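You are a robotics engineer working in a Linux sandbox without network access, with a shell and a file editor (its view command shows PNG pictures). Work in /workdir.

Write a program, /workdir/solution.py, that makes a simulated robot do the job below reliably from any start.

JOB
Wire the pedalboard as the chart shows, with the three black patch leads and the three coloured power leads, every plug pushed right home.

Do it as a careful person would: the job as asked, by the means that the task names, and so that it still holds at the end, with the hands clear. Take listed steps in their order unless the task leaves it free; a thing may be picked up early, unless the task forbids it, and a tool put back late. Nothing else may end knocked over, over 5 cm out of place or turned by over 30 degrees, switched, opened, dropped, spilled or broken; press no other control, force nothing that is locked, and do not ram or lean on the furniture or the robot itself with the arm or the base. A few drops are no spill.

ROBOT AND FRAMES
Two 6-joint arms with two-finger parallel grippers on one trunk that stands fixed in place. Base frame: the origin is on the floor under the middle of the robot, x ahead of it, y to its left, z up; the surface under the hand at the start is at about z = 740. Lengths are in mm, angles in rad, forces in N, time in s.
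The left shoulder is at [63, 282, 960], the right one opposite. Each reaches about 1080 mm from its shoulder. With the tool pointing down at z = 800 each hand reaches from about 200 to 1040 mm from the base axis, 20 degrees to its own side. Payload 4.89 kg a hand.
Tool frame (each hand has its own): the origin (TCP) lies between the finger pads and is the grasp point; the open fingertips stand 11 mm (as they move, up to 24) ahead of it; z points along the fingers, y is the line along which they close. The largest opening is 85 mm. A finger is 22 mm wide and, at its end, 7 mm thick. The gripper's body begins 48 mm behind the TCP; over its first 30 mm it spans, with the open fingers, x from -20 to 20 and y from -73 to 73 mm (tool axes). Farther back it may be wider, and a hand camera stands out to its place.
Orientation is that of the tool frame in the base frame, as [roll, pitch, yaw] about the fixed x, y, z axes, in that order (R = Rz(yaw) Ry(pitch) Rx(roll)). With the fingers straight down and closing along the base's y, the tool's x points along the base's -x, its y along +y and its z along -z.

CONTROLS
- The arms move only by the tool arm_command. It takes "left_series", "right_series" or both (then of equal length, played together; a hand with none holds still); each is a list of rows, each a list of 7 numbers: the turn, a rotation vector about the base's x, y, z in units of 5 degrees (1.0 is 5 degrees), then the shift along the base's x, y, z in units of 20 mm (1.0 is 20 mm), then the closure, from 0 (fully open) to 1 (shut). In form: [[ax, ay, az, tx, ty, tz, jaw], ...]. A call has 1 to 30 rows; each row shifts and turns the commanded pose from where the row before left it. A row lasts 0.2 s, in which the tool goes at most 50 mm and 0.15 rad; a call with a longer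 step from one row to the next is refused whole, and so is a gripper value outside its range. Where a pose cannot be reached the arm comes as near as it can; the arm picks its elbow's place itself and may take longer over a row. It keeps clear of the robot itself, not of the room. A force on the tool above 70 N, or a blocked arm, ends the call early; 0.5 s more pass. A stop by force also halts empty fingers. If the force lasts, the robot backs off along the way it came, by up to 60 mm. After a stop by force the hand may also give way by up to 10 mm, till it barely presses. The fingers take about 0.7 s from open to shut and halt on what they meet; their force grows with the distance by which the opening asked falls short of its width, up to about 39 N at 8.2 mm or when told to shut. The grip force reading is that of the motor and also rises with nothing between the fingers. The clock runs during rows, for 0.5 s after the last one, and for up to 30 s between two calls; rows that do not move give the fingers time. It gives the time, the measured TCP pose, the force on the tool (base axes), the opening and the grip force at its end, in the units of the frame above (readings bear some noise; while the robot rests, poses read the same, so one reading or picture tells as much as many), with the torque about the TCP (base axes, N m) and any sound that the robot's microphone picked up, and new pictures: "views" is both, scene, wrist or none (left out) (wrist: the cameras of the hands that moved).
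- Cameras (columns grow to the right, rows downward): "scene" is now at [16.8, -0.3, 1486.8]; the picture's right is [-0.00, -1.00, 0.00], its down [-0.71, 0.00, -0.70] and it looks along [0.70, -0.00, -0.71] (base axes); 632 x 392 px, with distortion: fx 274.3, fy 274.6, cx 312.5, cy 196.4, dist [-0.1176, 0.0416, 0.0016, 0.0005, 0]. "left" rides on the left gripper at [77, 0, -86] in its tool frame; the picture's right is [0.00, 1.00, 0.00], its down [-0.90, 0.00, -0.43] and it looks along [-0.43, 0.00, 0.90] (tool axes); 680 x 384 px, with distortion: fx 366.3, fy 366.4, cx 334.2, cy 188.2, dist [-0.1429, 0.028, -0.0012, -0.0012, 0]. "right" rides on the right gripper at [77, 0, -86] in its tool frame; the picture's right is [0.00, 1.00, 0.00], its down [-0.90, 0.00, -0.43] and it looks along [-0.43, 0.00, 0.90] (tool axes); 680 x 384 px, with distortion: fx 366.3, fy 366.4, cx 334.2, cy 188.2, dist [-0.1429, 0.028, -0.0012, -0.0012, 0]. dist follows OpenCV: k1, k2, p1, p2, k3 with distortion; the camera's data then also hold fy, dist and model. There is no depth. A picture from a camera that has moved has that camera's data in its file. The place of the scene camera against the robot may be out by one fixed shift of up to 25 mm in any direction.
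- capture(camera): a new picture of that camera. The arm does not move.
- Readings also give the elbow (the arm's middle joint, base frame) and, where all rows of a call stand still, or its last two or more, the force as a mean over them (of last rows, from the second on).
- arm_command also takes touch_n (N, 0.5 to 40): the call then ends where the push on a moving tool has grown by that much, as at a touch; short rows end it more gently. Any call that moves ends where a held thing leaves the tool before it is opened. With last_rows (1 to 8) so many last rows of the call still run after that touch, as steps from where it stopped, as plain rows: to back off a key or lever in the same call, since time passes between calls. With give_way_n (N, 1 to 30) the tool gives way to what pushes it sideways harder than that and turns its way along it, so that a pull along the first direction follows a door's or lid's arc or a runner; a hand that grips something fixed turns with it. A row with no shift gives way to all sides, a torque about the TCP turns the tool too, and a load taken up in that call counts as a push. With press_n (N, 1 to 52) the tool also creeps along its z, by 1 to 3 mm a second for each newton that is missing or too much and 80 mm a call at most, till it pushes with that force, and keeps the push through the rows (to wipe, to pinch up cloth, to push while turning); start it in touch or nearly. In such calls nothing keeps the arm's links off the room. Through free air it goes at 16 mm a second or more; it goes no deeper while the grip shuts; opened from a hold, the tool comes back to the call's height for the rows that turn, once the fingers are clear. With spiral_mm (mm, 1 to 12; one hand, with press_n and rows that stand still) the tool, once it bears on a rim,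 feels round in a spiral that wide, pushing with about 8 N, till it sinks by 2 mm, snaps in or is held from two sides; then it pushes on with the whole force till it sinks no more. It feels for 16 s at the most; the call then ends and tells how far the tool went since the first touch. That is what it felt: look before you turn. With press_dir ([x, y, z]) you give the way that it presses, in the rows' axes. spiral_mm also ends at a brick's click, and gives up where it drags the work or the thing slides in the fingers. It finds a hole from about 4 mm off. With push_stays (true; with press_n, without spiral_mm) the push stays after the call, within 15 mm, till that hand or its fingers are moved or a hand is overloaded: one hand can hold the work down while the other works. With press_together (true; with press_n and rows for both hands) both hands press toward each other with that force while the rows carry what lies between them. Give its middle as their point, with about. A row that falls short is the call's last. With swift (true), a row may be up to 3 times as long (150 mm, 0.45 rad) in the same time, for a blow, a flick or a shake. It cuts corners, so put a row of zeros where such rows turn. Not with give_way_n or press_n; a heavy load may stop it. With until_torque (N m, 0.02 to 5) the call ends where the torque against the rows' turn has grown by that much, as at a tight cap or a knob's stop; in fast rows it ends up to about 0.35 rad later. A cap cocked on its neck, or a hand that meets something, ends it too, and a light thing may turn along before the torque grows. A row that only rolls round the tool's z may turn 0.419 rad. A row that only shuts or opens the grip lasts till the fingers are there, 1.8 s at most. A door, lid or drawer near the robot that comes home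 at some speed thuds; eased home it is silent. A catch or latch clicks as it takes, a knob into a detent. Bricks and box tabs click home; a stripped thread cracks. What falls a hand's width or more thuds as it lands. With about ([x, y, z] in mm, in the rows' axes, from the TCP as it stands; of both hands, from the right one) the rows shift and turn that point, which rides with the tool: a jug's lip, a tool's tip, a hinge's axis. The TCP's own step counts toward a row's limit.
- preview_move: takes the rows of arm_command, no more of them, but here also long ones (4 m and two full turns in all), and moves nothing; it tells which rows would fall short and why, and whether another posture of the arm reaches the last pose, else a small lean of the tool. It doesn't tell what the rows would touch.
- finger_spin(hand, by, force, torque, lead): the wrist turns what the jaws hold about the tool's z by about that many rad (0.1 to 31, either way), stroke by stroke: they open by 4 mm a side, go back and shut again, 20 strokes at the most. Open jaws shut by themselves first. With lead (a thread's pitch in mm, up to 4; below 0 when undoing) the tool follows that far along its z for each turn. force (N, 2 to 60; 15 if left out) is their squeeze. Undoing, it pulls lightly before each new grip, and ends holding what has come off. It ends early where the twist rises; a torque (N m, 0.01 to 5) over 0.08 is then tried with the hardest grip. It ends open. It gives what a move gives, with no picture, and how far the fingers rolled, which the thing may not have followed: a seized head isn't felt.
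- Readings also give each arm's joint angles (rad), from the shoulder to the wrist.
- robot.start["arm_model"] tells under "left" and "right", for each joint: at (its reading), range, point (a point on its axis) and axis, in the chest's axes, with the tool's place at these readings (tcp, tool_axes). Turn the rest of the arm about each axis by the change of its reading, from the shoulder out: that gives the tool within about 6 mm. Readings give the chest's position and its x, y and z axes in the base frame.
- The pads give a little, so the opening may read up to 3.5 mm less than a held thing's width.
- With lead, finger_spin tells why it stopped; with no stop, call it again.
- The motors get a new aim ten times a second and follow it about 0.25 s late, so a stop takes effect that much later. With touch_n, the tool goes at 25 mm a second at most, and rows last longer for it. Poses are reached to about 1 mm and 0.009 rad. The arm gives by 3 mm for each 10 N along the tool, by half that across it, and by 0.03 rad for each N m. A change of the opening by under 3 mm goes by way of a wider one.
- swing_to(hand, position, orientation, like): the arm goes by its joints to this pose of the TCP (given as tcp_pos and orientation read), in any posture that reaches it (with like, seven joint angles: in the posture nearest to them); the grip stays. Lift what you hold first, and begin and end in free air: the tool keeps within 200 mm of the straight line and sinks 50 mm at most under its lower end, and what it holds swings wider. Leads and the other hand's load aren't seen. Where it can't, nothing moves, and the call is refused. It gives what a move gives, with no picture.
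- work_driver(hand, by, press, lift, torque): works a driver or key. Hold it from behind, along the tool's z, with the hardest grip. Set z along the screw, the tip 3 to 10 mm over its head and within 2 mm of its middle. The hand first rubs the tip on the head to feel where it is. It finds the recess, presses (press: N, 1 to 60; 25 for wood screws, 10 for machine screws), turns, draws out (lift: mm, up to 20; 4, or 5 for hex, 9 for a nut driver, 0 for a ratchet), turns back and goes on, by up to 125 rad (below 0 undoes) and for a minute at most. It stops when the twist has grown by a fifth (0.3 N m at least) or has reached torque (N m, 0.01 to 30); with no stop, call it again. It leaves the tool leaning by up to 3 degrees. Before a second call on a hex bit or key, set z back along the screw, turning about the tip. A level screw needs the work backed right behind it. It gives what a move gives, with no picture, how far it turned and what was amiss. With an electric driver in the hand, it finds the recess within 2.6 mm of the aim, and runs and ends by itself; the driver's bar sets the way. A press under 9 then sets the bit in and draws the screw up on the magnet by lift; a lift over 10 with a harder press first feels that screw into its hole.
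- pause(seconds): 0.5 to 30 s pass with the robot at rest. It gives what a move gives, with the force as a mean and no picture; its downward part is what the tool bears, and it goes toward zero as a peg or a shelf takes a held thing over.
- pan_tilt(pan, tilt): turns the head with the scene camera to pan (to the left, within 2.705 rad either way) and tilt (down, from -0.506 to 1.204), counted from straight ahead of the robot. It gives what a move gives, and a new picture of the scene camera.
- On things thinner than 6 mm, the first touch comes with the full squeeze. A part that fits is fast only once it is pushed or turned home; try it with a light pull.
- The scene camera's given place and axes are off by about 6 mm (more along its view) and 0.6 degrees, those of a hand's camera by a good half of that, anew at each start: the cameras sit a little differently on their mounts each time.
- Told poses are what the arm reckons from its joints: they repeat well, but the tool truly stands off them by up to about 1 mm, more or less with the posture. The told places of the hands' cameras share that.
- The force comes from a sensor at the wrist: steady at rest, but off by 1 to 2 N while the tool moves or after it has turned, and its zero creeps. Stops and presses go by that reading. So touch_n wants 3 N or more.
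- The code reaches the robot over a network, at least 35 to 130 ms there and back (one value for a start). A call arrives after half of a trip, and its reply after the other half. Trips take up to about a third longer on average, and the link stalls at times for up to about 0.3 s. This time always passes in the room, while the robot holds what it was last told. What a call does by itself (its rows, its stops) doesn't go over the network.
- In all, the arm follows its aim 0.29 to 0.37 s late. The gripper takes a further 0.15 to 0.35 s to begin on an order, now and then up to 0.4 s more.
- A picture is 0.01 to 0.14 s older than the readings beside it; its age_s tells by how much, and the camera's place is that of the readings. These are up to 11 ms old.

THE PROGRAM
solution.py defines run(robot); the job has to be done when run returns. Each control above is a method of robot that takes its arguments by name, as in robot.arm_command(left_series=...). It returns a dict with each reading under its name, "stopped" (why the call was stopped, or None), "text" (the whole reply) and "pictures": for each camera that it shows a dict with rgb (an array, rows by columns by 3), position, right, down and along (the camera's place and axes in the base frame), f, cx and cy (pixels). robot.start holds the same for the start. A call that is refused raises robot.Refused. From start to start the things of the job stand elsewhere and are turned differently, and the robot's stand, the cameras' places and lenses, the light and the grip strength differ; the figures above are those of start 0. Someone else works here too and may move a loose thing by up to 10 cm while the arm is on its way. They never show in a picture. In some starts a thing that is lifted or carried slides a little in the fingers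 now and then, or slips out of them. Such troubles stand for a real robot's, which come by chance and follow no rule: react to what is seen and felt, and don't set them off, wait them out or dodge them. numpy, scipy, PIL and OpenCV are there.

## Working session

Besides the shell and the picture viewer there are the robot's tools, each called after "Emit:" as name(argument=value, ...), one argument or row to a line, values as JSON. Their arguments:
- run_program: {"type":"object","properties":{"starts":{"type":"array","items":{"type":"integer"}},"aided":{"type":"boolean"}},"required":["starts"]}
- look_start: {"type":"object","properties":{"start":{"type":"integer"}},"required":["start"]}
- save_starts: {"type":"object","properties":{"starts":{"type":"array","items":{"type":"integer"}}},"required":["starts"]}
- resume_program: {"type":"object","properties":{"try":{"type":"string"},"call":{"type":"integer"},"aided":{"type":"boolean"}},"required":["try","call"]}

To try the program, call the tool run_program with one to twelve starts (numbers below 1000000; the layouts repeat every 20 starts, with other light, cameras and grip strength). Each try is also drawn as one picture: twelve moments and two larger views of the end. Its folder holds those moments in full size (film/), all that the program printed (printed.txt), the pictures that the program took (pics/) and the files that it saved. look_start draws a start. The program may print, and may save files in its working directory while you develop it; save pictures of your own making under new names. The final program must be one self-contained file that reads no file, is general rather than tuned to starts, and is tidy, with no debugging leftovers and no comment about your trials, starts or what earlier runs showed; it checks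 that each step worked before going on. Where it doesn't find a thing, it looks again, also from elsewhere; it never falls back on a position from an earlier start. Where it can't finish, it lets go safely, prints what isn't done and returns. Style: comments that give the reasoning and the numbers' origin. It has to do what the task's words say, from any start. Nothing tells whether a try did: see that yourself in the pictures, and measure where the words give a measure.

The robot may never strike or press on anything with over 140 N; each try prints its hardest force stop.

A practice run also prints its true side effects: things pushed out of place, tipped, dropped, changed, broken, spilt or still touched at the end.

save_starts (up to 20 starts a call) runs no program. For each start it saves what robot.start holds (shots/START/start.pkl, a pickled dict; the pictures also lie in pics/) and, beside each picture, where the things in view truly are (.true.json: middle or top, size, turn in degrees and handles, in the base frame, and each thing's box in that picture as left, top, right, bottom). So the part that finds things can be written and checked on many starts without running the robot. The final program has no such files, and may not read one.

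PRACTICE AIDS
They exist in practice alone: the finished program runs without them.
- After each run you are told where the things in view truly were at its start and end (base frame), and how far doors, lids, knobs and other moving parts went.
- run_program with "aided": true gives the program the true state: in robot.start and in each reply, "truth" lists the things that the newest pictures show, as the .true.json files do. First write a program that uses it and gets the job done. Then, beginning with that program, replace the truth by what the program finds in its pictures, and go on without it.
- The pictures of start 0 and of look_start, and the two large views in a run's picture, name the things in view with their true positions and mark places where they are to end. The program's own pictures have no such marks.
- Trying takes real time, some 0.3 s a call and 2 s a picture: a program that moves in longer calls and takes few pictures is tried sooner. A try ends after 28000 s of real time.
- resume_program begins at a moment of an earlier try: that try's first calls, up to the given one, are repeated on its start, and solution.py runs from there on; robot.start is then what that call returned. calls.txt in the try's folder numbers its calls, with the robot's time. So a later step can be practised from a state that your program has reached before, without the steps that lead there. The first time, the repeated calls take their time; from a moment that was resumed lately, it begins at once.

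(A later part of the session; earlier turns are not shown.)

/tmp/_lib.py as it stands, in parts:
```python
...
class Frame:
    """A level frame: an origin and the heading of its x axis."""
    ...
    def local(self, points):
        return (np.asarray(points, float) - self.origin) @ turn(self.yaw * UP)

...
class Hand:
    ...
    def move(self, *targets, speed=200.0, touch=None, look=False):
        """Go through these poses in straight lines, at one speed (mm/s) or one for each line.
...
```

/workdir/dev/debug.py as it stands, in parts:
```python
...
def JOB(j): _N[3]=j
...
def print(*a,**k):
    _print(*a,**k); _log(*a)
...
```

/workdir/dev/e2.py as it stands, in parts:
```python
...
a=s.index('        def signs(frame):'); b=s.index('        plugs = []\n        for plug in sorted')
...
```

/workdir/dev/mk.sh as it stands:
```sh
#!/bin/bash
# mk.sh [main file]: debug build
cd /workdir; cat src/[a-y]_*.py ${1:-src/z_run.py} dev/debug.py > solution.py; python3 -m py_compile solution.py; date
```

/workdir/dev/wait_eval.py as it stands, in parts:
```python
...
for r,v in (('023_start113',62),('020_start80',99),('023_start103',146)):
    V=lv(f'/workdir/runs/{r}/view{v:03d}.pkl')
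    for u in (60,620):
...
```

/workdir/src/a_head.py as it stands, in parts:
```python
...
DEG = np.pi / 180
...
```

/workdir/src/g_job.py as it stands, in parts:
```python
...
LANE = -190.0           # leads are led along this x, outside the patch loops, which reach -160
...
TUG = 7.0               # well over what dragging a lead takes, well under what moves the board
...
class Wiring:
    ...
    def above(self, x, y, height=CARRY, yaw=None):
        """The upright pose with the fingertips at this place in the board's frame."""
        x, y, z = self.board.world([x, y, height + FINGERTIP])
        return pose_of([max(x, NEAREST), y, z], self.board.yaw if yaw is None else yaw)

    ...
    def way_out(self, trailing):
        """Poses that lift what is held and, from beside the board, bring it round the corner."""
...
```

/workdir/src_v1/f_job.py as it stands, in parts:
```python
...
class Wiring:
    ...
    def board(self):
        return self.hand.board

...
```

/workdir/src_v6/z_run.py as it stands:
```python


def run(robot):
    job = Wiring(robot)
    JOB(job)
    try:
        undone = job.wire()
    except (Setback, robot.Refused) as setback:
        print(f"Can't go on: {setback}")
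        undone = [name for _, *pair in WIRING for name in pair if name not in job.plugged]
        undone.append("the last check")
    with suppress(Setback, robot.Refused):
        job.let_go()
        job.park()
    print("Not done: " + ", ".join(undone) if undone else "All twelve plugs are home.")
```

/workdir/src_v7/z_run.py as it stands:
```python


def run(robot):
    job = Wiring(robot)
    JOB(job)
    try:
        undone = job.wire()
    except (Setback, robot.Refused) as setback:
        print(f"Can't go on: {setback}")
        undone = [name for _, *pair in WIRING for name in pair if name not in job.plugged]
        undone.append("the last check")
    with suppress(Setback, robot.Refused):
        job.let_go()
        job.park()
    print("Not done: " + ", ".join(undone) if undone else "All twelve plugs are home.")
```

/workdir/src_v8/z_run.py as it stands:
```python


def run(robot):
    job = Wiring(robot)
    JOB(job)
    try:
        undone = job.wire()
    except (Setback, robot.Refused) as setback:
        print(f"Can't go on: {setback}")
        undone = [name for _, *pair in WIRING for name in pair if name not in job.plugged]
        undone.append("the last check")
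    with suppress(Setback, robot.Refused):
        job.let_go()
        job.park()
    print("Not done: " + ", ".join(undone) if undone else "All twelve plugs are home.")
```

Emit:
run_program(
  starts=[400,401,402,403,404,405,406,407,408,409,410,411],
)

```text
start 400: the program ran to its end; ended at 955 s after 361 calls; force stops 0; side effects: none; picture: runs/035_start400/film.png
truly, at the start (base frame, mm): black patch lead middle [737.0, 255.0, 744.0]; patch plug middle [830.0, 273.0, 746.0], turned -90.0 degrees; patch plug middle [830.0, 239.0, 746.0], turned -89.0 degrees; black patch lead middle [735.0, 335.0, 744.0]; patch plug middle [829.0, 343.0, 746.0], turned -96.0 degrees; patch plug middle [826.0, 309.0, 746.0], turned -95.0 degrees; black patch lead middle [841.0, 367.0, 744.0]; patch plug middle [932.0, 383.0, 746.0], turned -86.0 degrees; patch plug middle [934.0, 350.0, 746.0], turned -85.0 degrees; green power lead middle [664.0, -316.0, 743.0]; green power plug middle [750.0, -292.0, 745.0], turned -85.0 degrees; green power plug middle [753.0, -325.0, 745.0], turned -85.0 degrees; blue power lead middle [851.0, -383.0, 742.0]; blue power plug middle [966.0, -352.0, 745.0], turned -83.0 degrees; blue power plug middle [970.0, -386.0, 745.0], turned -83.0 degrees; orange power lead middle [780.0, -434.0, 742.0]
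truly, at the end (base frame, mm): black patch lead middle [687.0, 112.0, 772.0]; patch plug middle [773.0, 81.0, 783.0], turned -94.0 degrees; patch plug middle [775.0, 126.0, 783.0], turned -93.0 degrees; black patch lead middle [670.0, -103.0, 774.0]; patch plug middle [763.0, -84.0, 783.0], turned -93.0 degrees; patch plug middle [761.0, -131.0, 783.0], turned -93.0 degrees; black patch lead middle [678.0, 9.0, 770.0]; patch plug middle [769.0, 21.0, 783.0], turned -93.0 degrees; patch plug middle [767.0, -24.0, 783.0], turned -93.0 degrees; green power lead middle [672.0, -103.0, 777.0]; green power plug middle [754.0, -162.0, 783.0], turned 86.0 degrees; green power plug middle [760.0, -53.0, 783.0], turned 87.0 degrees; blue power lead middle [662.0, -61.0, 767.0]; blue power plug middle [766.0, 51.0, 783.0], turned -93.0 degrees; blue power plug middle [752.0, -192.0, 783.0], turned -93.0 degrees; orange power lead middle [656.0, -29.0, 763.0]
All twelve plugs are home.

start 401: the program ran to its end; ended at 1055 s after 402 calls; force stops 0; side effects: none; picture: runs/035_start401/film.png
truly, at the start (base frame, mm): black patch lead middle [737.0, 331.0, 744.0]; patch plug middle [829.0, 352.0, 746.0], turned -91.0 degrees; patch plug middle [829.0, 318.0, 746.0], turned -91.0 degrees; black patch lead middle [627.0, 398.0, 744.0]; patch plug middle [721.0, 392.0, 746.0], turned -104.0 degrees; patch plug middle [713.0, 359.0, 746.0], turned -104.0 degrees; black patch lead middle [567.0, 495.0, 744.0]; patch plug middle [660.0, 481.0, 746.0], turned -109.0 degrees; patch plug middle [649.0, 449.0, 746.0], turned -108.0 degrees; green power lead middle [625.0, -300.0, 744.0]; green power plug middle [709.0, -270.0, 745.0], turned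 -83.0 degrees; green power plug middle [715.0, -305.0, 745.0], turned -82.0 degrees; blue power lead middle [715.0, -275.0, 742.0]; blue power plug middle [836.0, -270.0, 745.0], turned -96.0 degrees; blue power plug middle [828.0, -303.0, 745.0], turned -95.0 degrees; orange power lead middle [782.0, -397.0, 742.0]
truly, at the end (base frame, mm): black patch lead middle [573.0, -75.0, 765.0]; patch plug middle [661.0, -48.0, 783.0], turned -91.0 degrees; patch plug middle [661.0, -96.0, 783.0], turned -90.0 degrees; black patch lead middle [570.0, 33.0, 772.0]; patch plug middle [661.0, 57.0, 783.0], turned -90.0 degrees; patch plug middle [661.0, 12.0, 783.0], turned -90.0 degrees; black patch lead middle [570.0, 138.0, 773.0]; patch plug middle [662.0, 162.0, 783.0], turned -90.0 degrees; patch plug middle [662.0, 117.0, 783.0], turned -90.0 degrees; green power lead middle [574.0, -73.0, 765.0]; green power plug middle [656.0, -18.0, 783.0], turned -90.0 degrees; green power plug middle [656.0, -127.0, 783.0], turned -90.0 degrees; blue power lead middle [559.0, -37.0, 768.0]; blue power plug middle [656.0, 86.0, 783.0], turned -89.0 degrees; blue power plug middle [655.0, -157.0, 783.0], turned -91.0 degrees; orange power lead middle [549.0, 0.0, 766.0]
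POWER ECHO: something keeps the fingers from closing round the plug
POWER ECHO: the fingers shut on nothing
POWER CHORUS: the fingers shut on nothing
All twelve plugs are home.

start 402: the program ran to its end; ended at 1003 s after 364 calls; force stops 0; side effects: none; picture: runs/035_start402/film.png
truly, at the start (base frame, mm): black patch lead middle [675.0, 247.0, 744.0]; patch plug middle [763.0, 279.0, 746.0], turned -80.0 degrees; patch plug middle [769.0, 245.0, 746.0], turned -80.0 degrees; black patch lead middle [633.0, 330.0, 744.0]; patch plug middle [725.0, 347.0, 746.0], turned -90.0 degrees; patch plug middle [725.0, 313.0, 746.0], turned -90.0 degrees; black patch lead middle [720.0, 415.0, 744.0]; patch plug middle [813.0, 430.0, 746.0], turned -92.0 degrees; patch plug middle [812.0, 396.0, 746.0], turned -91.0 degrees; green power lead middle [619.0, -291.0, 743.0]; green power plug middle [707.0, -310.0, 745.0], turned -113.0 degrees; green power plug middle [693.0, -342.0, 745.0], turned -113.0 degrees; blue power lead middle [720.0, -369.0, 742.0]; blue power plug middle [838.0, -341.0, 745.0], turned -91.0 degrees; blue power plug middle [837.0, -375.0, 745.0], turned -91.0 degrees; orange power lead middle [622.0, -468.0, 742.0]
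truly, at the end (base frame, mm): black patch lead middle [605.0, 120.0, 771.0]; patch plug middle [687.0, 81.0, 783.0], turned -99.0 degrees; patch plug middle [694.0, 126.0, 783.0], turned -99.0 degrees; black patch lead middle [567.0, -91.0, 774.0]; patch plug middle [661.0, -82.0, 783.0], turned -99.0 degrees; patch plug middle [654.0, -128.0, 783.0], turned -99.0 degrees; black patch lead middle [584.0, 12.0, 772.0]; patch plug middle [678.0, 22.0, 783.0], turned -99.0 degrees; patch plug middle [671.0, -22.0, 783.0], turned -99.0 degrees; green power lead middle [569.0, -94.0, 776.0]; green power plug middle [644.0, -159.0, 783.0], turned 81.0 degrees; green power plug middle [661.0, -51.0, 783.0], turned 81.0 degrees; blue power lead middle [565.0, -53.0, 769.0]; blue power plug middle [677.0, 52.0, 783.0], turned -99.0 degrees; blue power plug middle [639.0, -189.0, 783.0], turned -99.0 degrees; orange power lead middle [561.0, -15.0, 763.0]
All twelve plugs are home.

start 403: the program ran to its end; ended at 907 s after 354 calls; force stops 0; side effects: none; picture: runs/035_start403/film.png
truly, at the start (base frame, mm): black patch lead middle [665.0, 350.0, 744.0]; patch plug middle [753.0, 315.0, 746.0], turned -122.0 degrees; patch plug middle [735.0, 286.0, 746.0], turned -122.0 degrees; black patch lead middle [845.0, 416.0, 744.0]; patch plug middle [938.0, 404.0, 746.0], turned -108.0 degrees; patch plug middle [928.0, 372.0, 746.0], turned -108.0 degrees; black patch lead middle [818.0, 538.0, 744.0]; patch plug middle [907.0, 506.0, 746.0], turned -120.0 degrees; patch plug middle [890.0, 477.0, 746.0], turned -120.0 degrees; green power lead middle [668.0, -230.0, 744.0]; green power plug middle [762.0, -244.0, 745.0], turned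 -110.0 degrees; green power plug middle [731.0, -292.0, 745.0], turned -115.0 degrees; blue power lead middle [743.0, -253.0, 742.0]; blue power plug middle [870.0, -279.0, 745.0], turned -110.0 degrees; blue power plug middle [836.0, -303.0, 745.0], turned -93.0 degrees; orange power lead middle [857.0, -467.0, 742.0]
truly, at the end (base frame, mm): black patch lead middle [708.0, -59.0, 774.0]; patch plug middle [801.0, -39.0, 783.0], turned -93.0 degrees; patch plug middle [799.0, -86.0, 783.0], turned -93.0 degrees; black patch lead middle [714.0, 46.0, 773.0]; patch plug middle [806.0, 66.0, 783.0], turned -93.0 degrees; patch plug middle [804.0, 21.0, 783.0], turned -93.0 degrees; black patch lead middle [719.0, 151.0, 773.0]; patch plug middle [811.0, 171.0, 783.0], turned -93.0 degrees; patch plug middle [809.0, 126.0, 783.0], turned -93.0 degrees; green power lead middle [711.0, -60.0, 777.0]; green power plug middle [792.0, -118.0, 783.0], turned 87.0 degrees; green power plug middle [798.0, -9.0, 783.0], turned 87.0 degrees; blue power lead middle [700.0, -22.0, 767.0]; blue power plug middle [803.0, 96.0, 783.0], turned -92.0 degrees; blue power plug middle [791.0, -148.0, 783.0], turned -93.0 degrees; orange power lead middle [695.0, 16.0, 767.0]
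All twelve plugs are home.

start 404: the program ran to its end; ended at 866 s after 328 calls; force stops 0; side effects: none; picture: runs/035_start404/film.png
truly, at the start (base frame, mm): black patch lead middle [539.0, 227.0, 744.0]; patch plug middle [625.0, 266.0, 746.0], turned -76.0 degrees; patch plug middle [633.0, 233.0, 746.0], turned -76.0 degrees; black patch lead middle [767.0, 364.0, 744.0]; patch plug middle [862.0, 366.0, 746.0], turned -100.0 degrees; patch plug middle [856.0, 332.0, 746.0], turned -100.0 degrees; black patch lead middle [739.0, 499.0, 744.0]; patch plug middle [821.0, 546.0, 746.0], turned -71.0 degrees; patch plug middle [832.0, 514.0, 746.0], turned -71.0 degrees; green power lead middle [570.0, -162.0, 743.0]; green power plug middle [659.0, -161.0, 745.0], turned -100.0 degrees; green power plug middle [653.0, -194.0, 745.0], turned -100.0 degrees; blue power lead middle [678.0, -229.0, 742.0]; blue power plug middle [797.0, -240.0, 745.0], turned -103.0 degrees; blue power plug middle [789.0, -274.0, 745.0], turned -103.0 degrees; orange power lead middle [803.0, -345.0, 742.0]
truly, at the end (base frame, mm): black patch lead middle [619.0, -31.0, 775.0]; patch plug middle [711.0, -8.0, 783.0], turned -91.0 degrees; patch plug middle [710.0, -55.0, 783.0], turned -91.0 degrees; black patch lead middle [628.0, 185.0, 771.0]; patch plug middle [714.0, 157.0, 783.0], turned -91.0 degrees; patch plug middle [715.0, 202.0, 783.0], turned -91.0 degrees; black patch lead middle [621.0, 75.0, 772.0]; patch plug middle [713.0, 97.0, 783.0], turned -91.0 degrees; patch plug middle [712.0, 52.0, 783.0], turned -91.0 degrees; green power lead middle [624.0, -31.0, 764.0]; green power plug middle [706.0, 22.0, 783.0], turned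 -91.0 degrees; green power plug middle [704.0, -87.0, 783.0], turned -92.0 degrees; blue power lead middle [607.0, 7.0, 768.0]; blue power plug middle [709.0, 127.0, 783.0], turned -91.0 degrees; blue power plug middle [704.0, -117.0, 783.0], turned -91.0 degrees; orange power lead middle [602.0, 45.0, 764.0]
All twelve plugs are home.

start 405: the program ran to its end; ended at 973 s after 367 calls; force stops 0; side effects: none; picture: runs/035_start405/film.png
truly, at the start (base frame, mm): black patch lead middle [514.0, 174.0, 744.0]; patch plug middle [599.0, 215.0, 746.0], turned -74.0 degrees; patch plug middle [608.0, 182.0, 746.0], turned -74.0 degrees; black patch lead middle [705.0, 337.0, 744.0]; patch plug middle [799.0, 336.0, 746.0], turned -101.0 degrees; patch plug middle [793.0, 302.0, 746.0], turned -101.0 degrees; black patch lead middle [573.0, 373.0, 744.0]; patch plug middle [658.0, 412.0, 746.0], turned -76.0 degrees; patch plug middle [667.0, 379.0, 746.0], turned -76.0 degrees; green power lead middle [563.0, -290.0, 743.0]; green power plug middle [652.0, -304.0, 745.0], turned -110.0 degrees; green power plug middle [640.0, -336.0, 745.0], turned -110.0 degrees; blue power lead middle [711.0, -375.0, 742.0]; blue power plug middle [828.0, -351.0, 745.0], turned -87.0 degrees; blue power plug middle [830.0, -385.0, 745.0], turned -87.0 degrees; orange power lead middle [760.0, -427.0, 742.0]
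truly, at the end (base frame, mm): black patch lead middle [584.0, -131.0, 774.0]; patch plug middle [676.0, -105.0, 783.0], turned -89.0 degrees; patch plug middle [676.0, -152.0, 783.0], turned -89.0 degrees; black patch lead middle [581.0, 79.0, 773.0]; patch plug middle [673.0, 105.0, 783.0], turned -89.0 degrees; patch plug middle [673.0, 60.0, 783.0], turned -89.0 degrees; black patch lead middle [583.0, -25.0, 771.0]; patch plug middle [674.0, 0.0, 783.0], turned -89.0 degrees; patch plug middle [675.0, -45.0, 783.0], turned -89.0 degrees; green power lead middle [586.0, -131.0, 778.0]; green power plug middle [671.0, -184.0, 783.0], turned 90.0 degrees; green power plug middle [670.0, -76.0, 783.0], turned 91.0 degrees; blue power lead middle [573.0, -90.0, 768.0]; blue power plug middle [668.0, 30.0, 783.0], turned -89.0 degrees; blue power plug middle [672.0, -214.0, 783.0], turned -89.0 degrees; orange power lead middle [565.0, -57.0, 764.0]
RETURN: something keeps the fingers from closing round the plug
All twelve plugs are home.

start 406: the program ran to its end; ended at 1165 s after 433 calls; force stops 0; side effects: none; picture: runs/035_start406/film.png
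truly, at the start (base frame, mm): black patch lead middle [653.0, 360.0, 744.0]; patch plug middle [746.0, 378.0, 746.0], turned -89.0 degrees; patch plug middle [746.0, 344.0, 746.0], turned -89.0 degrees; black patch lead middle [734.0, 456.0, 744.0]; patch plug middle [828.0, 451.0, 746.0], turned -104.0 degrees; patch plug middle [820.0, 417.0, 746.0], turned -104.0 degrees; black patch lead middle [685.0, 509.0, 744.0]; patch plug middle [770.0, 549.0, 746.0], turned -75.0 degrees; patch plug middle [779.0, 516.0, 746.0], turned -75.0 degrees; green power lead middle [691.0, -263.0, 742.0]; green power plug middle [759.0, -204.0, 745.0], turned -60.0 degrees; green power plug middle [776.0, -234.0, 745.0], turned -60.0 degrees; blue power lead middle [780.0, -245.0, 746.0]; blue power plug middle [897.0, -266.0, 745.0], turned -108.0 degrees; blue power plug middle [886.0, -298.0, 745.0], turned -108.0 degrees; orange power lead middle [630.0, -392.0, 742.0]
truly, at the end (base frame, mm): black patch lead middle [615.0, 207.0, 771.0]; patch plug middle [701.0, 178.0, 783.0], turned -93.0 degrees; patch plug middle [703.0, 223.0, 783.0], turned -92.0 degrees; black patch lead middle [601.0, -8.0, 775.0]; patch plug middle [694.0, 13.0, 783.0], turned -93.0 degrees; patch plug middle [692.0, -34.0, 783.0], turned -92.0 degrees; black patch lead middle [606.0, 98.0, 772.0]; patch plug middle [698.0, 118.0, 783.0], turned -93.0 degrees; patch plug middle [696.0, 73.0, 783.0], turned -92.0 degrees; green power lead middle [603.0, -6.0, 781.0]; green power plug middle [685.0, -65.0, 783.0], turned -94.0 degrees; green power plug middle [689.0, 43.0, 782.0], turned -96.0 degrees; blue power lead middle [589.0, 33.0, 771.0]; blue power plug middle [684.0, -96.0, 783.0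], turned 87.0 degrees; blue power plug middle [694.0, 148.0, 783.0], turned 88.0 degrees; orange power lead middle [586.0, 68.0, 764.0]
POWER ECHO: something keeps the fingers from closing round the plug
POWER ECHO: something keeps the fingers from closing round the plug
POWER ECHO: something keeps the fingers from closing round the plug
All twelve plugs are home.

start 407: the program ran to its end; ended at 1155 s after 443 calls; force stops 0; side effects: none; picture: runs/035_start407/film.png
truly, at the start (base frame, mm): black patch lead middle [720.0, 312.0, 744.0]; patch plug middle [813.0, 327.0, 746.0], turned -91.0 degrees; patch plug middle [812.0, 293.0, 746.0], turned -91.0 degrees; black patch lead middle [842.0, 431.0, 747.0]; patch plug middle [928.0, 394.0, 747.0], turned -125.0 degrees; patch plug middle [912.0, 367.0, 747.0], turned -122.0 degrees; black patch lead middle [868.0, 443.0, 745.0]; patch plug middle [936.0, 510.0, 747.0], turned -56.0 degrees; patch plug middle [960.0, 469.0, 746.0], turned -63.0 degrees; green power lead middle [683.0, -287.0, 743.0]; green power plug middle [769.0, -261.0, 745.0], turned -84.0 degrees; blue power lead middle [840.0, -353.0, 742.0]; blue power plug middle [927.0, -271.0, 745.0], turned -55.0 degrees; blue power plug middle [946.0, -298.0, 745.0], turned -55.0 degrees; orange power lead middle [895.0, -306.0, 743.0]; orange power plug middle [1034.0, -298.0, 745.0], turned -93.0 degrees
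truly, at the end (base frame, mm): black patch lead middle [706.0, 64.0, 771.0]; patch plug middle [788.0, 27.0, 783.0], turned -97.0 degrees; patch plug middle [793.0, 71.0, 783.0], turned -96.0 degrees; black patch lead middle [689.0, -45.0, 770.0]; patch plug middle [782.0, -33.0, 783.0], turned -97.0 degrees; patch plug middle [776.0, -80.0, 783.0], turned -96.0 degrees; black patch lead middle [711.0, 164.0, 781.0]; patch plug middle [800.0, 131.0, 783.0], turned 83.0 degrees; patch plug middle [805.0, 176.0, 783.0], turned 83.0 degrees; green power lead middle [691.0, -49.0, 771.0]; green power plug middle [780.0, -3.0, 783.0], turned -96.0 degrees; green power plug middle [768.0, -111.0, 783.0], turned -97.0 degrees; blue power lead middle [681.0, -11.0, 765.0]; blue power plug middle [792.0, 102.0, 783.0], turned -96.0 degrees; blue power plug middle [764.0, -141.0, 783.0], turned -97.0 degrees; orange power lead middle [679.0, 35.0, 759.0]
FUZZ OUT: the plug isn't where it was seen
FUZZ OUT: the cable isn't where it was seen
FUZZ OUT: seen from near, the hand has no room there
FUZZ OUT: the cable isn't where it was seen
FUZZ OUT: the cable isn't where it was seen
All twelve plugs are home.

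start 408: the program ran to its end; ended at 944 s after 355 calls; force stops 0; side effects: none; picture: runs/035_start408/film.png
truly, at the start (base frame, mm): black patch lead middle [608.0, 317.0, 744.0]; patch plug middle [701.0, 332.0, 746.0], turned -91.0 degrees; patch plug middle [700.0, 298.0, 746.0], turned -91.0 degrees; black patch lead middle [510.0, 380.0, 744.0]; patch plug middle [604.0, 390.0, 746.0], turned -94.0 degrees; patch plug middle [601.0, 356.0, 746.0], turned -94.0 degrees; black patch lead middle [695.0, 366.0, 744.0]; patch plug middle [768.0, 422.0, 746.0], turned -57.0 degrees; patch plug middle [787.0, 393.0, 746.0], turned -56.0 degrees; green power lead middle [565.0, -264.0, 743.0]; green power plug middle [655.0, -264.0, 745.0], turned -101.0 degrees; green power plug middle [648.0, -297.0, 745.0], turned -100.0 degrees; blue power lead middle [606.0, -363.0, 742.0]; blue power plug middle [720.0, -326.0, 745.0], turned -80.0 degrees; blue power plug middle [726.0, -359.0, 745.0], turned -80.0 degrees; orange power lead middle [798.0, -251.0, 743.0]
truly, at the end (base frame, mm): black patch lead middle [553.0, 160.0, 773.0]; patch plug middle [636.0, 121.0, 783.0], turned -99.0 degrees; patch plug middle [642.0, 166.0, 783.0], turned -98.0 degrees; black patch lead middle [516.0, -52.0, 772.0]; patch plug middle [610.0, -42.0, 783.0], turned -99.0 degrees; patch plug middle [603.0, -88.0, 783.0], turned -99.0 degrees; black patch lead middle [535.0, 61.0, 770.0]; patch plug middle [626.0, 62.0, 783.0], turned -99.0 degrees; patch plug middle [619.0, 17.0, 783.0], turned -99.0 degrees; green power lead middle [519.0, -49.0, 775.0]; green power plug middle [593.0, -119.0, 783.0], turned 81.0 degrees; green power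 plug middle [610.0, -12.0, 783.0], turned 82.0 degrees; blue power lead middle [511.0, -14.0, 765.0]; blue power plug middle [626.0, 92.0, 783.0], turned -99.0 degrees; blue power plug middle [588.0, -149.0, 783.0], turned -99.0 degrees; orange power lead middle [535.0, -9.0, 780.0]
All twelve plugs are home.

start 409: the program ran to its end; ended at 1030 s after 400 calls; force stops 0; side effects: none; picture: runs/035_start409/film.png
truly, at the start (base frame, mm): black patch lead middle [727.0, 220.0, 744.0]; patch plug middle [797.0, 281.0, 746.0], turned -56.0 degrees; patch plug middle [816.0, 253.0, 746.0], turned -56.0 degrees; black patch lead middle [552.0, 302.0, 744.0]; patch plug middle [638.0, 342.0, 747.0], turned -76.0 degrees; patch plug middle [646.0, 308.0, 746.0], turned -76.0 degrees; black patch lead middle [701.0, 382.0, 744.0]; patch plug middle [771.0, 445.0, 746.0], turned -59.0 degrees; patch plug middle [789.0, 416.0, 746.0], turned -59.0 degrees; green power lead middle [467.0, -204.0, 743.0]; green power plug middle [555.0, -221.0, 745.0], turned -112.0 degrees; green power plug middle [542.0, -253.0, 745.0], turned -112.0 degrees; blue power lead middle [674.0, -292.0, 742.0]; orange power lead middle [677.0, -446.0, 742.0]; orange power plug middle [826.0, -441.0, 745.0], turned -81.0 degrees; pedalboard middle [689.0, -35.0, 779.0], turned -82.0 degrees
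truly, at the end (base frame, mm): black patch lead middle [526.0, -70.0, 770.0]; patch plug middle [598.0, -10.0, 783.0], turned -77.0 degrees; patch plug middle [607.0, -54.0, 783.0], turned -78.0 degrees; black patch lead middle [536.0, -157.0, 775.0]; patch plug middle [621.0, -113.0, 783.0], turned -77.0 degrees; patch plug middle [631.0, -158.0, 783.0], turned -77.0 degrees; black patch lead middle [490.0, 49.0, 773.0]; patch plug middle [575.0, 92.0, 783.0], turned -77.0 degrees; patch plug middle [584.0, 48.0, 783.0], turned -77.0 degrees; green power lead middle [541.0, -156.0, 766.0]; green power plug middle [609.0, -85.0, 783.0], turned -77.0 degrees; green power plug middle [633.0, -191.0, 783.0], turned -78.0 degrees; blue power lead middle [518.0, -124.0, 768.0]; blue power plug middle [639.0, -220.0, 783.0], turned 102.0 degrees; blue power plug middle [586.0, 18.0, 783.0], turned 103.0 degrees; orange power lead middle [501.0, -89.0, 766.0]
ECHO IN: something holds the plug back from its socket
POWER CHORUS: something keeps the fingers from closing round the plug
CHORUS 9V: something keeps the fingers from closing round the plug
All twelve plugs are home.

start 410: the program ran to its end; ended at 939 s after 363 calls; force stops 0; side effects: none; picture: runs/035_start410/film.png
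truly, at the start (base frame, mm): black patch lead middle [611.0, 257.0, 744.0]; patch plug middle [703.0, 278.0, 746.0], turned -88.0 degrees; patch plug middle [705.0, 244.0, 746.0], turned -88.0 degrees; black patch lead middle [651.0, 329.0, 744.0]; patch plug middle [742.0, 351.0, 746.0], turned -87.0 degrees; patch plug middle [744.0, 317.0, 746.0], turned -87.0 degrees; black patch lead middle [682.0, 437.0, 744.0]; patch plug middle [776.0, 437.0, 746.0], turned -101.0 degrees; patch plug middle [770.0, 403.0, 746.0], turned -100.0 degrees; green power lead middle [505.0, -351.0, 743.0]; green power plug middle [589.0, -320.0, 745.0], turned -81.0 degrees; green power plug middle [594.0, -353.0, 745.0], turned -81.0 degrees; blue power lead middle [649.0, -390.0, 742.0]; blue power plug middle [756.0, -337.0, 745.0], turned -71.0 degrees; blue power plug middle [767.0, -369.0, 745.0], turned -71.0 degrees; orange power lead middle [603.0, -541.0, 742.0]
truly, at the end (base frame, mm): black patch lead middle [490.0, 77.0, 771.0]; patch plug middle [579.0, 59.0, 783.0], turned -85.0 degrees; patch plug middle [575.0, 104.0, 783.0], turned -85.0 degrees; black patch lead middle [503.0, -138.0, 775.0]; patch plug middle [593.0, -106.0, 783.0], turned -85.0 degrees; patch plug middle [597.0, -152.0, 783.0], turned -85.0 degrees; black patch lead middle [495.0, -32.0, 772.0]; patch plug middle [584.0, -1.0, 783.0], turned -85.0 degrees; patch plug middle [588.0, -46.0, 783.0], turned -85.0 degrees; green power lead middle [509.0, -138.0, 764.0]; green power plug middle [585.0, -76.0, 783.0], turned -85.0 degrees; green power plug middle [595.0, -185.0, 783.0], turned -85.0 degrees; blue power lead middle [490.0, -99.0, 770.0]; blue power plug middle [576.0, 29.0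, 783.0], turned -85.0 degrees; blue power plug middle [597.0, -214.0, 783.0], turned -85.0 degrees; orange power lead middle [479.0, -65.0, 764.0]
POWER FUZZ: something keeps the fingers from closing round the plug
All twelve plugs are home.

start 411: the program ran to its end; ended at 877 s after 330 calls; force stops 0; side effects: none; picture: runs/035_start411/film.png
truly, at the start (base frame, mm): black patch lead middle [580.0, 275.0, 744.0]; patch plug middle [663.0, 319.0, 746.0], turned -73.0 degrees; patch plug middle [673.0, 286.0, 746.0], turned -73.0 degrees; black patch lead middle [760.0, 462.0, 744.0]; patch plug middle [846.0, 424.0, 746.0], turned -124.0 degrees; patch plug middle [827.0, 396.0, 746.0], turned -124.0 degrees; black patch lead middle [535.0, 424.0, 744.0]; patch plug middle [609.0, 482.0, 746.0], turned -62.0 degrees; patch plug middle [625.0, 452.0, 746.0], turned -62.0 degrees; green power lead middle [557.0, -238.0, 743.0]; green power plug middle [646.0, -233.0, 745.0], turned -97.0 degrees; green power plug middle [642.0, -266.0, 745.0], turned -97.0 degrees; blue power lead middle [728.0, -330.0, 742.0]; blue power plug middle [843.0, -299.0, 745.0], turned -83.0 degrees; blue power plug middle [847.0, -333.0, 745.0], turned -83.0 degrees; orange power lead middle [633.0, -370.0, 742.0]
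truly, at the end (base frame, mm): black patch lead middle [600.0, 134.0, 771.0]; patch plug middle [687.0, 109.0, 783.0], turned -90.0 degrees; patch plug middle [686.0, 154.0, 783.0], turned -89.0 degrees; black patch lead middle [596.0, 24.0, 774.0]; patch plug middle [687.0, 49.0, 783.0], turned -90.0 degrees; patch plug middle [688.0, 4.0, 783.0], turned -89.0 degrees; black patch lead middle [597.0, -82.0, 775.0]; patch plug middle [688.0, -56.0, 783.0], turned -90.0 degrees; patch plug middle [689.0, -103.0, 783.0], turned -89.0 degrees; green power lead middle [602.0, -82.0, 765.0]; green power plug middle [683.0, -26.0, 783.0], turned -89.0 degrees; green power plug middle [684.0, -135.0, 783.0], turned -90.0 degrees; blue power lead middle [613.0, -39.0, 783.0]; blue power plug middle [682.0, 79.0, 784.0], turned -86.0 degrees; blue power plug middle [684.0, -165.0, 783.0], turned 90.0 degrees; orange power lead middle [578.0, -7.0, 764.0]
All twelve plugs are home.
```

```bash
cd /workdir; cp solution.py final_v9.py; cp -r src src_v9; cat > dev/ends.py <<'EOF'
# ends.py glob: the last two hand-camera pictures (the final look along the row) of each try
import sys,glob,cv2,numpy as np
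rows=[]
for d in sorted(glob.glob('/workdir/runs/'+sys.argv[1])):
    f=[x for x in sorted(glob.glob(d+'/pics/*.png')) if 'scene' not in x][-2:]
    ims=[(255*(cv2.imread(x)[::-1,::-1]/255.)**.7).astype(np.uint8)[150:384].copy() for x in f]
    cv2.putText(ims[0],d.split('start')[1],(3,225),0,.7,(0,255,255),2); rows.append(np.hstack(ims))
for k in range(0,len(rows),6): cv2.imwrite(f'/workdir/v/end{k//6}.png',np.vstack(rows[k:k+6]))
EOF
python3 dev/ends.py '035_*'; ls runs/035_start409/pics/*.png | tr '\n' ' ' | sed 's#runs/035_start409/pics/##g' | cut -c1-700
```

```text
000_left.png 000_right.png 000_scene.png 003_scene.png 004_left.png 005_left.png 011_left.png 012_left.png 014_left.png 015_left.png 017_left.png 018_left.png 020_left.png 021_left.png 022_left.png 027_left.png 041_left.png 051_left.png 053_left.png 054_left.png 055_left.png 059_left.png 066_left.png 078_left.png 079_left.png 080_left.png 081_left.png 083_left.png 087_left.png 105_scene.png 106_left.png 107_left.png 108_left.png 109_left.png 111_left.png 112_left.png 113_left.png 117_left.png 123_left.png 134_left.png 135_left.png 137_left.png 138_left.png 141_left.png 149_left.png 159_left.png 160_left.png 161_left.png 162_left.png 163_left.png 167_left.png 177_left.png 187_left.png 188_lef
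```

View /workdir/v/end0.png

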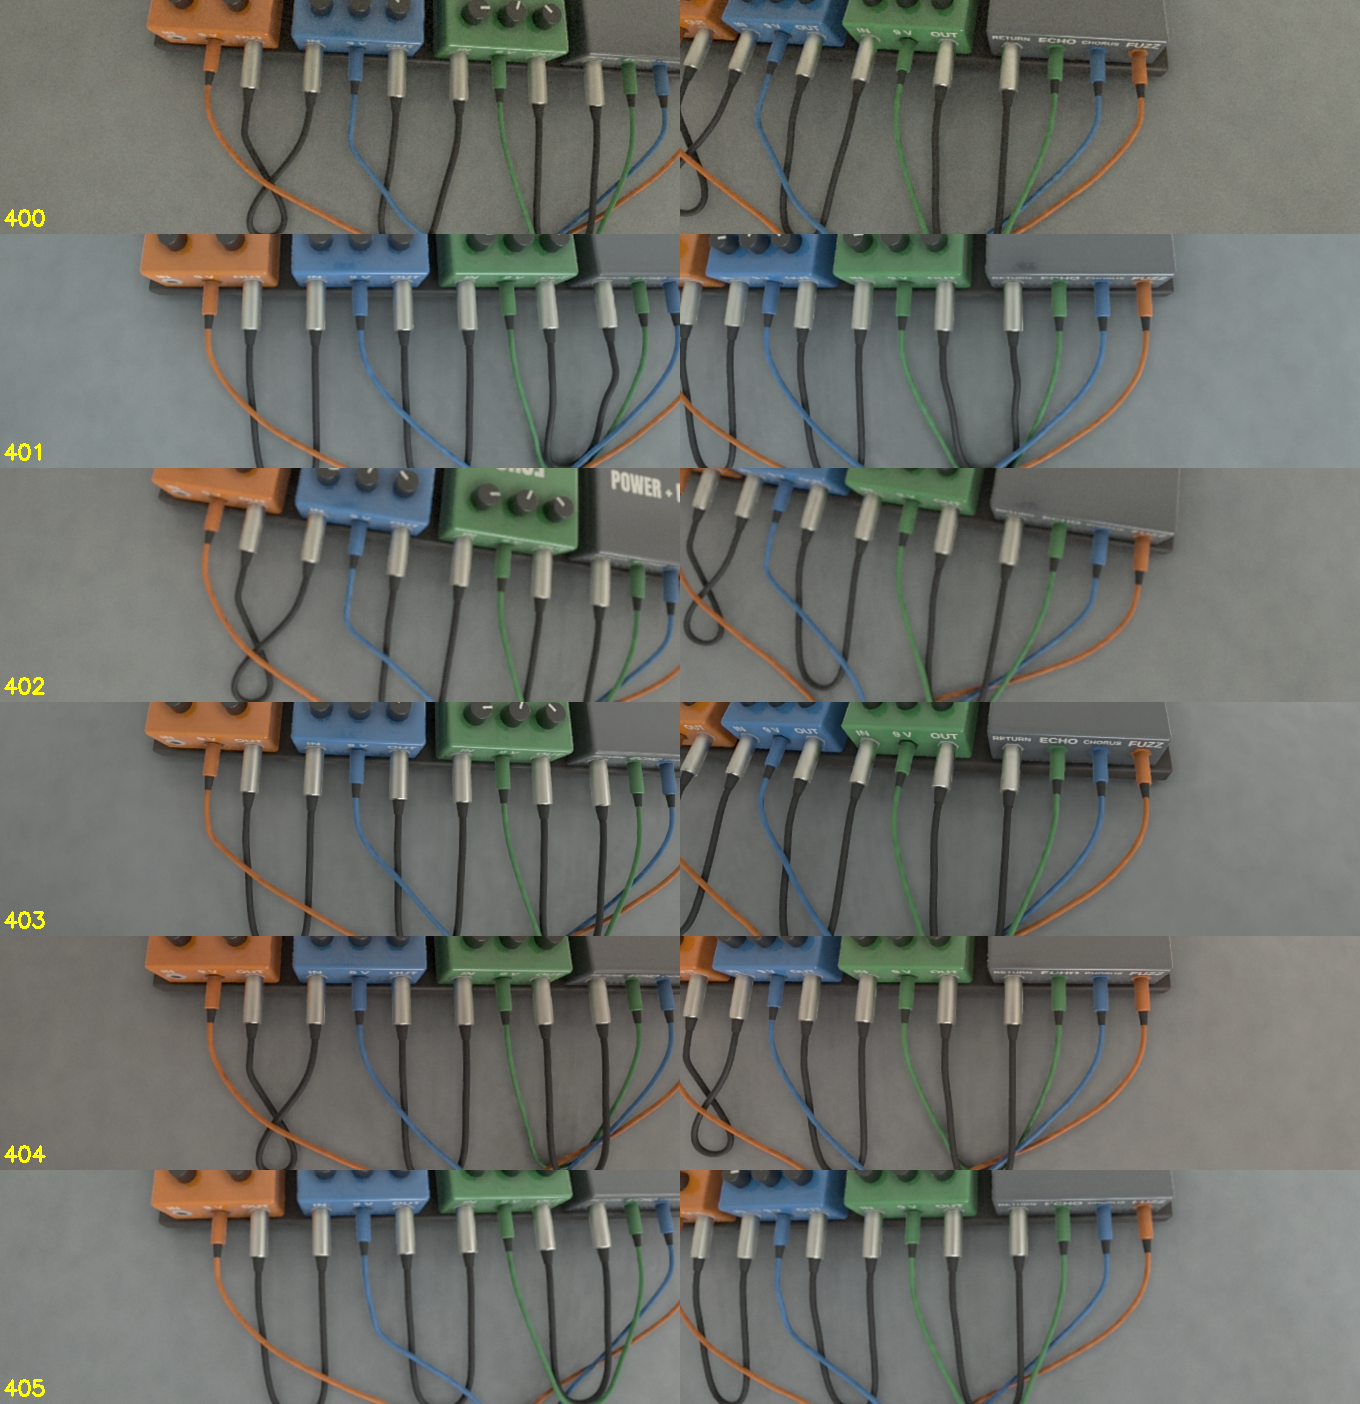

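View /workdir/v/end1.png

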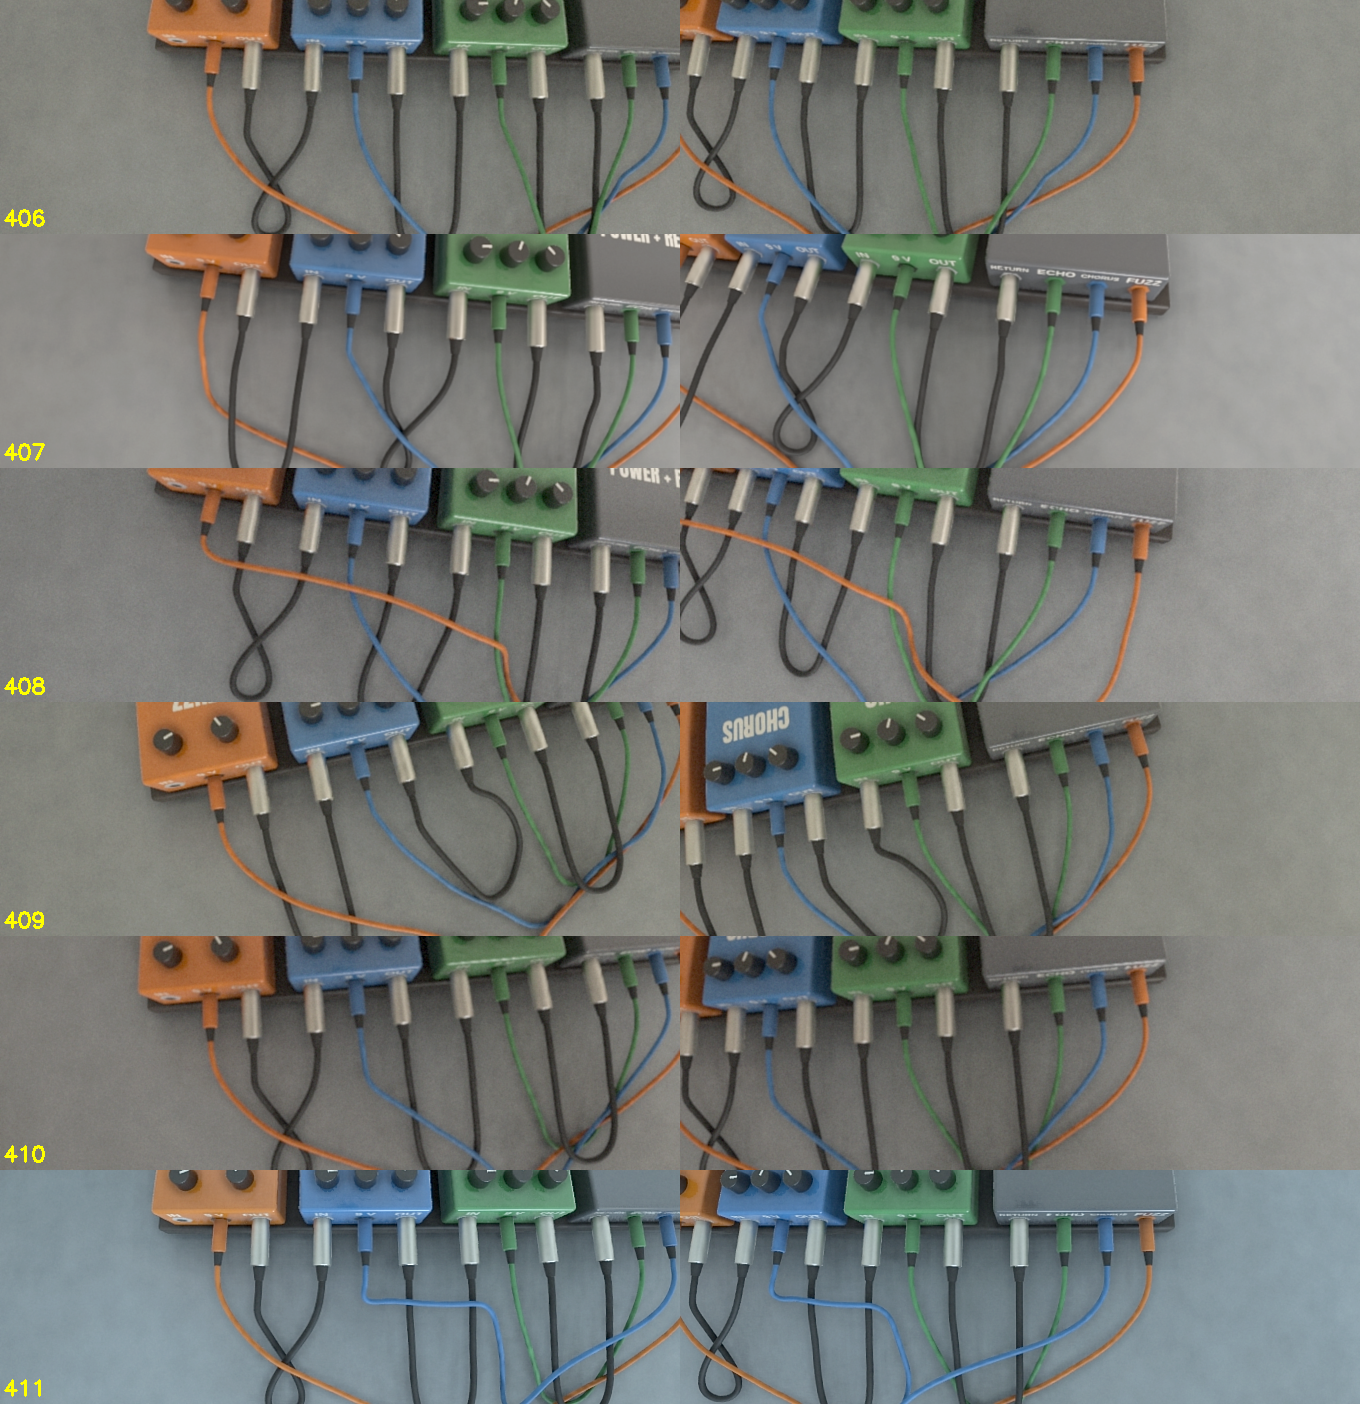

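```bash
cd /workdir && sed -n '86,105p' runs/035_start409/calls.txt | tr '\n' ';'; ls runs/035_start409/film; python3 - <<'EOF'
import cv2,numpy as np,glob
d='runs/035_start409/pics/'
ims=[cv2.imread(d+f+'.png')[::-1,::-1] for f in('080_left','083_left')]+[cv2.resize(cv2.imread(d+f+'.png')[100:292,120:460],(680,384),interpolation=cv2.INTER_CUBIC) for f in('003_scene','105_scene')]
ims=[(255*(i/255.)**.7).astype(np.uint8) for i in ims]
cv2.imwrite('v/a.png',np.vstack([np.hstack(ims[:2]),np.hstack(ims[2:])]))
EOF
```

```text
86 232.8 s arm_command;87 239.1 s arm_command;88 241.1 s arm_command;89 245.1 s arm_command;90 246.3 s arm_command;91 253.1 s arm_command;92 259.8 s arm_command;93 266.5 s arm_command;94 272.8 s arm_command;95 273.9 s arm_command;96 274.8 s arm_command;97 276.5 s arm_command;98 279.4 s arm_command;99 280.2 s arm_command;100 281.1 s arm_command;101 282.0 s arm_command;102 282.9 s arm_command;103 283.8 s arm_command;104 285.3 s arm_command;105 286.8 s arm_command;00_0s.png
01_39s.png
02_85s.png
03_129s.png
04_183s.png
05_260s.png
06_361s.png
07_478s.png
08_655s.png
09_769s.png
10_903s.png
11_1030s.png
```

View /workdir/v/a.png

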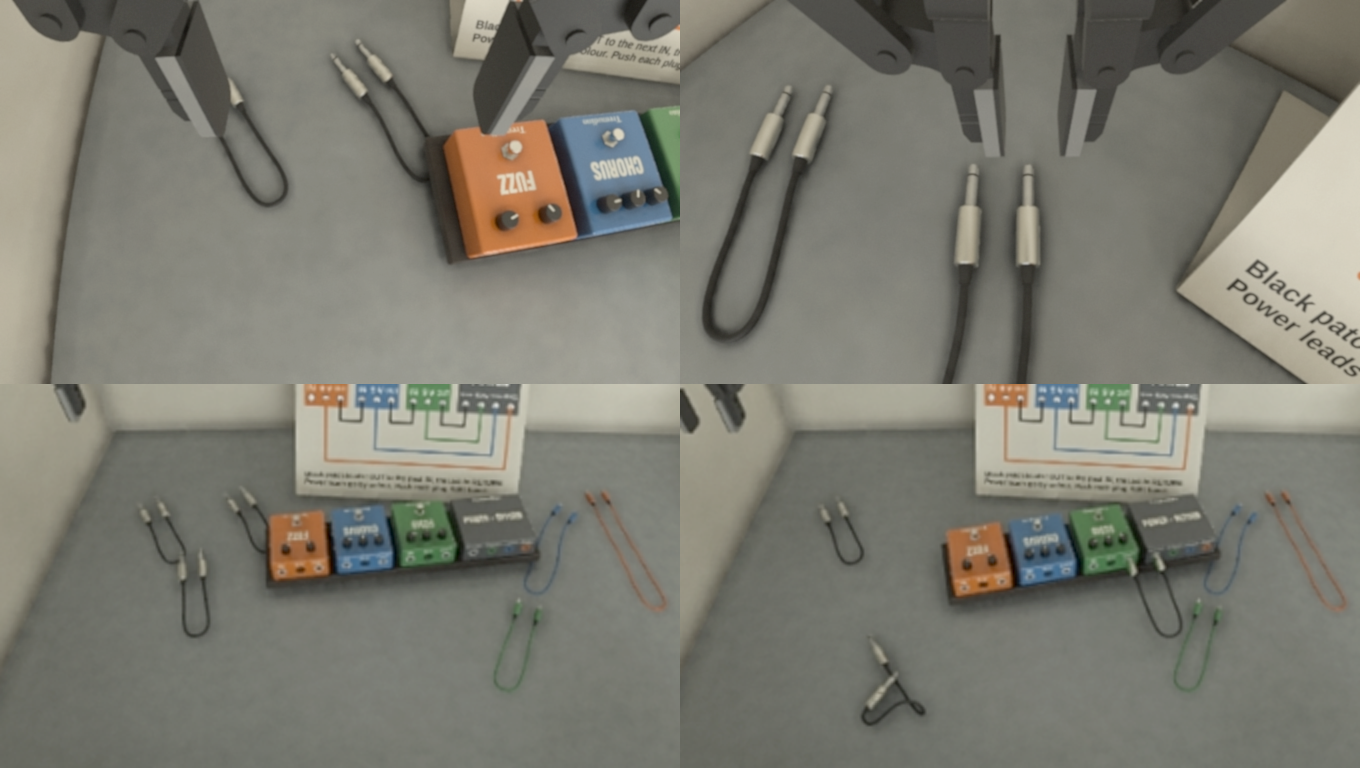

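```bash
cd /workdir && cat > dev/main_x.py <<'EOF'


def run(robot):
    job = Wiring(robot)
    JOB(job)
    job.hand = h = job.left
    job.board = Frame(np.array([630.5, -43.5, 740.0]), 7.8 * DEG)
    h.opening = 0
    print(job.board.local(h.position), h.aim[3])
    globals()["MOST_ROWS"] = 10
    way = job.way_out(True) + [job.above(LANE, -5)]
    h.move(way[0], speed=25, touch=TUG)
    for a, b, n in ((way[0], way[1], 4), (way[1], way[2], 2)):
        for p in np.linspace(a, b, n + 1)[1:]:
            if h.move(p, speed=25, touch=TUG):
                return
            robot.capture(camera="left")
EOF
grep -m5 sockets runs/024_start109/log.txt | tail -1; dev/mk.sh dev/main_x.py
```

```text
   # sockets [ 9.  8. 11. 10. 10.] 1.0 0.14 [628.7 -44.1 740.2] 7.8 [ 4.6 -0.3  3.7] [-0.   0.3  0.1]
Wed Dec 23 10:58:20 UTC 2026
```

Emit:
resume_program(
  try="035_start409",
  call=90,
)

```text
start 409: the program crashed; ended at 250 s after 2 calls; force stops 0; side effects: pb plug chorus in is still touched; picture: runs/036_start409/film.png
truly, at the start (base frame, mm): black patch lead middle [727.0, 220.0, 744.0]; patch plug middle [797.0, 281.0, 746.0], turned -56.0 degrees; patch plug middle [816.0, 253.0, 746.0], turned -56.0 degrees; black patch lead middle [552.0, 302.0, 744.0]; patch plug middle [638.0, 342.0, 747.0], turned -76.0 degrees; patch plug middle [646.0, 308.0, 746.0], turned -76.0 degrees; black patch lead middle [701.0, 382.0, 744.0]; patch plug middle [771.0, 445.0, 746.0], turned -59.0 degrees; patch plug middle [789.0, 416.0, 746.0], turned -59.0 degrees; green power lead middle [467.0, -204.0, 743.0]; green power plug middle [555.0, -221.0, 745.0], turned -112.0 degrees; green power plug middle [542.0, -253.0, 745.0], turned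 -112.0 degrees; blue power lead middle [674.0, -292.0, 742.0]; orange power lead middle [677.0, -446.0, 742.0]; orange power plug middle [826.0, -441.0, 745.0], turned -81.0 degrees; pedalboard middle [689.0, -35.0, 779.0], turned -82.0 degrees
truly, at the end (base frame, mm): black patch lead middle [378.0, 234.0, 781.0]; patch plug middle [467.0, 277.0, 747.0], turned -51.0 degrees; patch plug middle [402.0, 262.0, 808.0], turned -134.0 degrees; black patch lead middle [536.0, -157.0, 776.0]; patch plug middle [621.0, -113.0, 783.0], turned -77.0 degrees; patch plug middle [631.0, -159.0, 783.0], turned -77.0 degrees; black patch lead middle [700.0, 384.0, 744.0]; patch plug middle [789.0, 415.0, 747.0], turned -60.0 degrees; green power lead middle [467.0, -204.0, 743.0]; green power plug middle [555.0, -221.0, 745.0], turned -112.0 degrees; green power plug middle [542.0, -253.0, 745.0], turned -112.0 degrees; blue power lead middle [674.0, -292.0, 742.0]; blue power plug middle [788.0, -333.0, 745.0], turned -127.0 degrees; blue power plug middle [768.0, -360.0, 745.0], turned -127.0 degrees; orange power lead middle [677.0, -446.0, 742.0]; orange power plug middle [821.0, -407.0, 745.0], turned -81.0 degrees
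[-193.8  340.5   24.4] -0.5655998389142818
Traceback (most recent call last):
  File "solution.py", line 1591, in run
    def run(robot): _run(_Spy(robot))
                    ~~~~^^^^^^^^^^^^^
  File "solution.py", line 1551, in run
    for a, b, n in ((way[0], way[1], 4), (way[1], way[2], 2)):
                                                  ~~~^^^
IndexError: list index out of range
```

```bash
cd /workdir && cp final_v9.py solution.py; grep -v ' cap ' runs/036_start409/log.txt | sed "s/{'touch_n': 7.0}//; s/r=[0-9]* arm//" | cut -c1-130; python3 - <<'EOF'
import cv2,numpy as np,glob
f=sorted(glob.glob('runs/036_start409/pics/*left.png'))[-4:]; print(f)
ims=[(255*(cv2.imread(x)[::-1,::-1]/255.)**.7).astype(np.uint8) for x in f]
while len(ims)<4: ims.append(ims[0]*0)
cv2.imwrite('v/a.png',cv2.resize(np.vstack([np.hstack(ims[:2]),np.hstack(ims[2:])]),None,fx=.75,fy=.75))
EOF
```

```text
[-193.8  340.5   24.4] -0.5655998389142818
> 1 t=249.1  l n=10  p=[392.3, 267.8, 814.1] F=[1.1, 0.1, -0.2] w=12.8 g=32.2  
> 2 t=250.2  l n=2  p=[392.3, 267.7, 823.8] F=[-0.1, -0.5, -0.4] w=12.8 g=32.1  
['runs/036_start409/pics/119_left.png']
```

```bash
cd /workdir && sed -n '74,90p' runs/035_start409/calls.txt | cut -d' ' -f1,2 | tr '\n' ';'; ls runs/036_start409/pics | head -3
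```

```text
74 202.9;75 206.8;76 208.1;77 212.6;78 213.5;79 216.2;80 217.2;81 220.4;82 222.8;83 225.4;84 229.0;85 230.9;86 232.8;87 239.1;88 241.1;89 245.1;90 246.3;119_left.json
119_left.png
```

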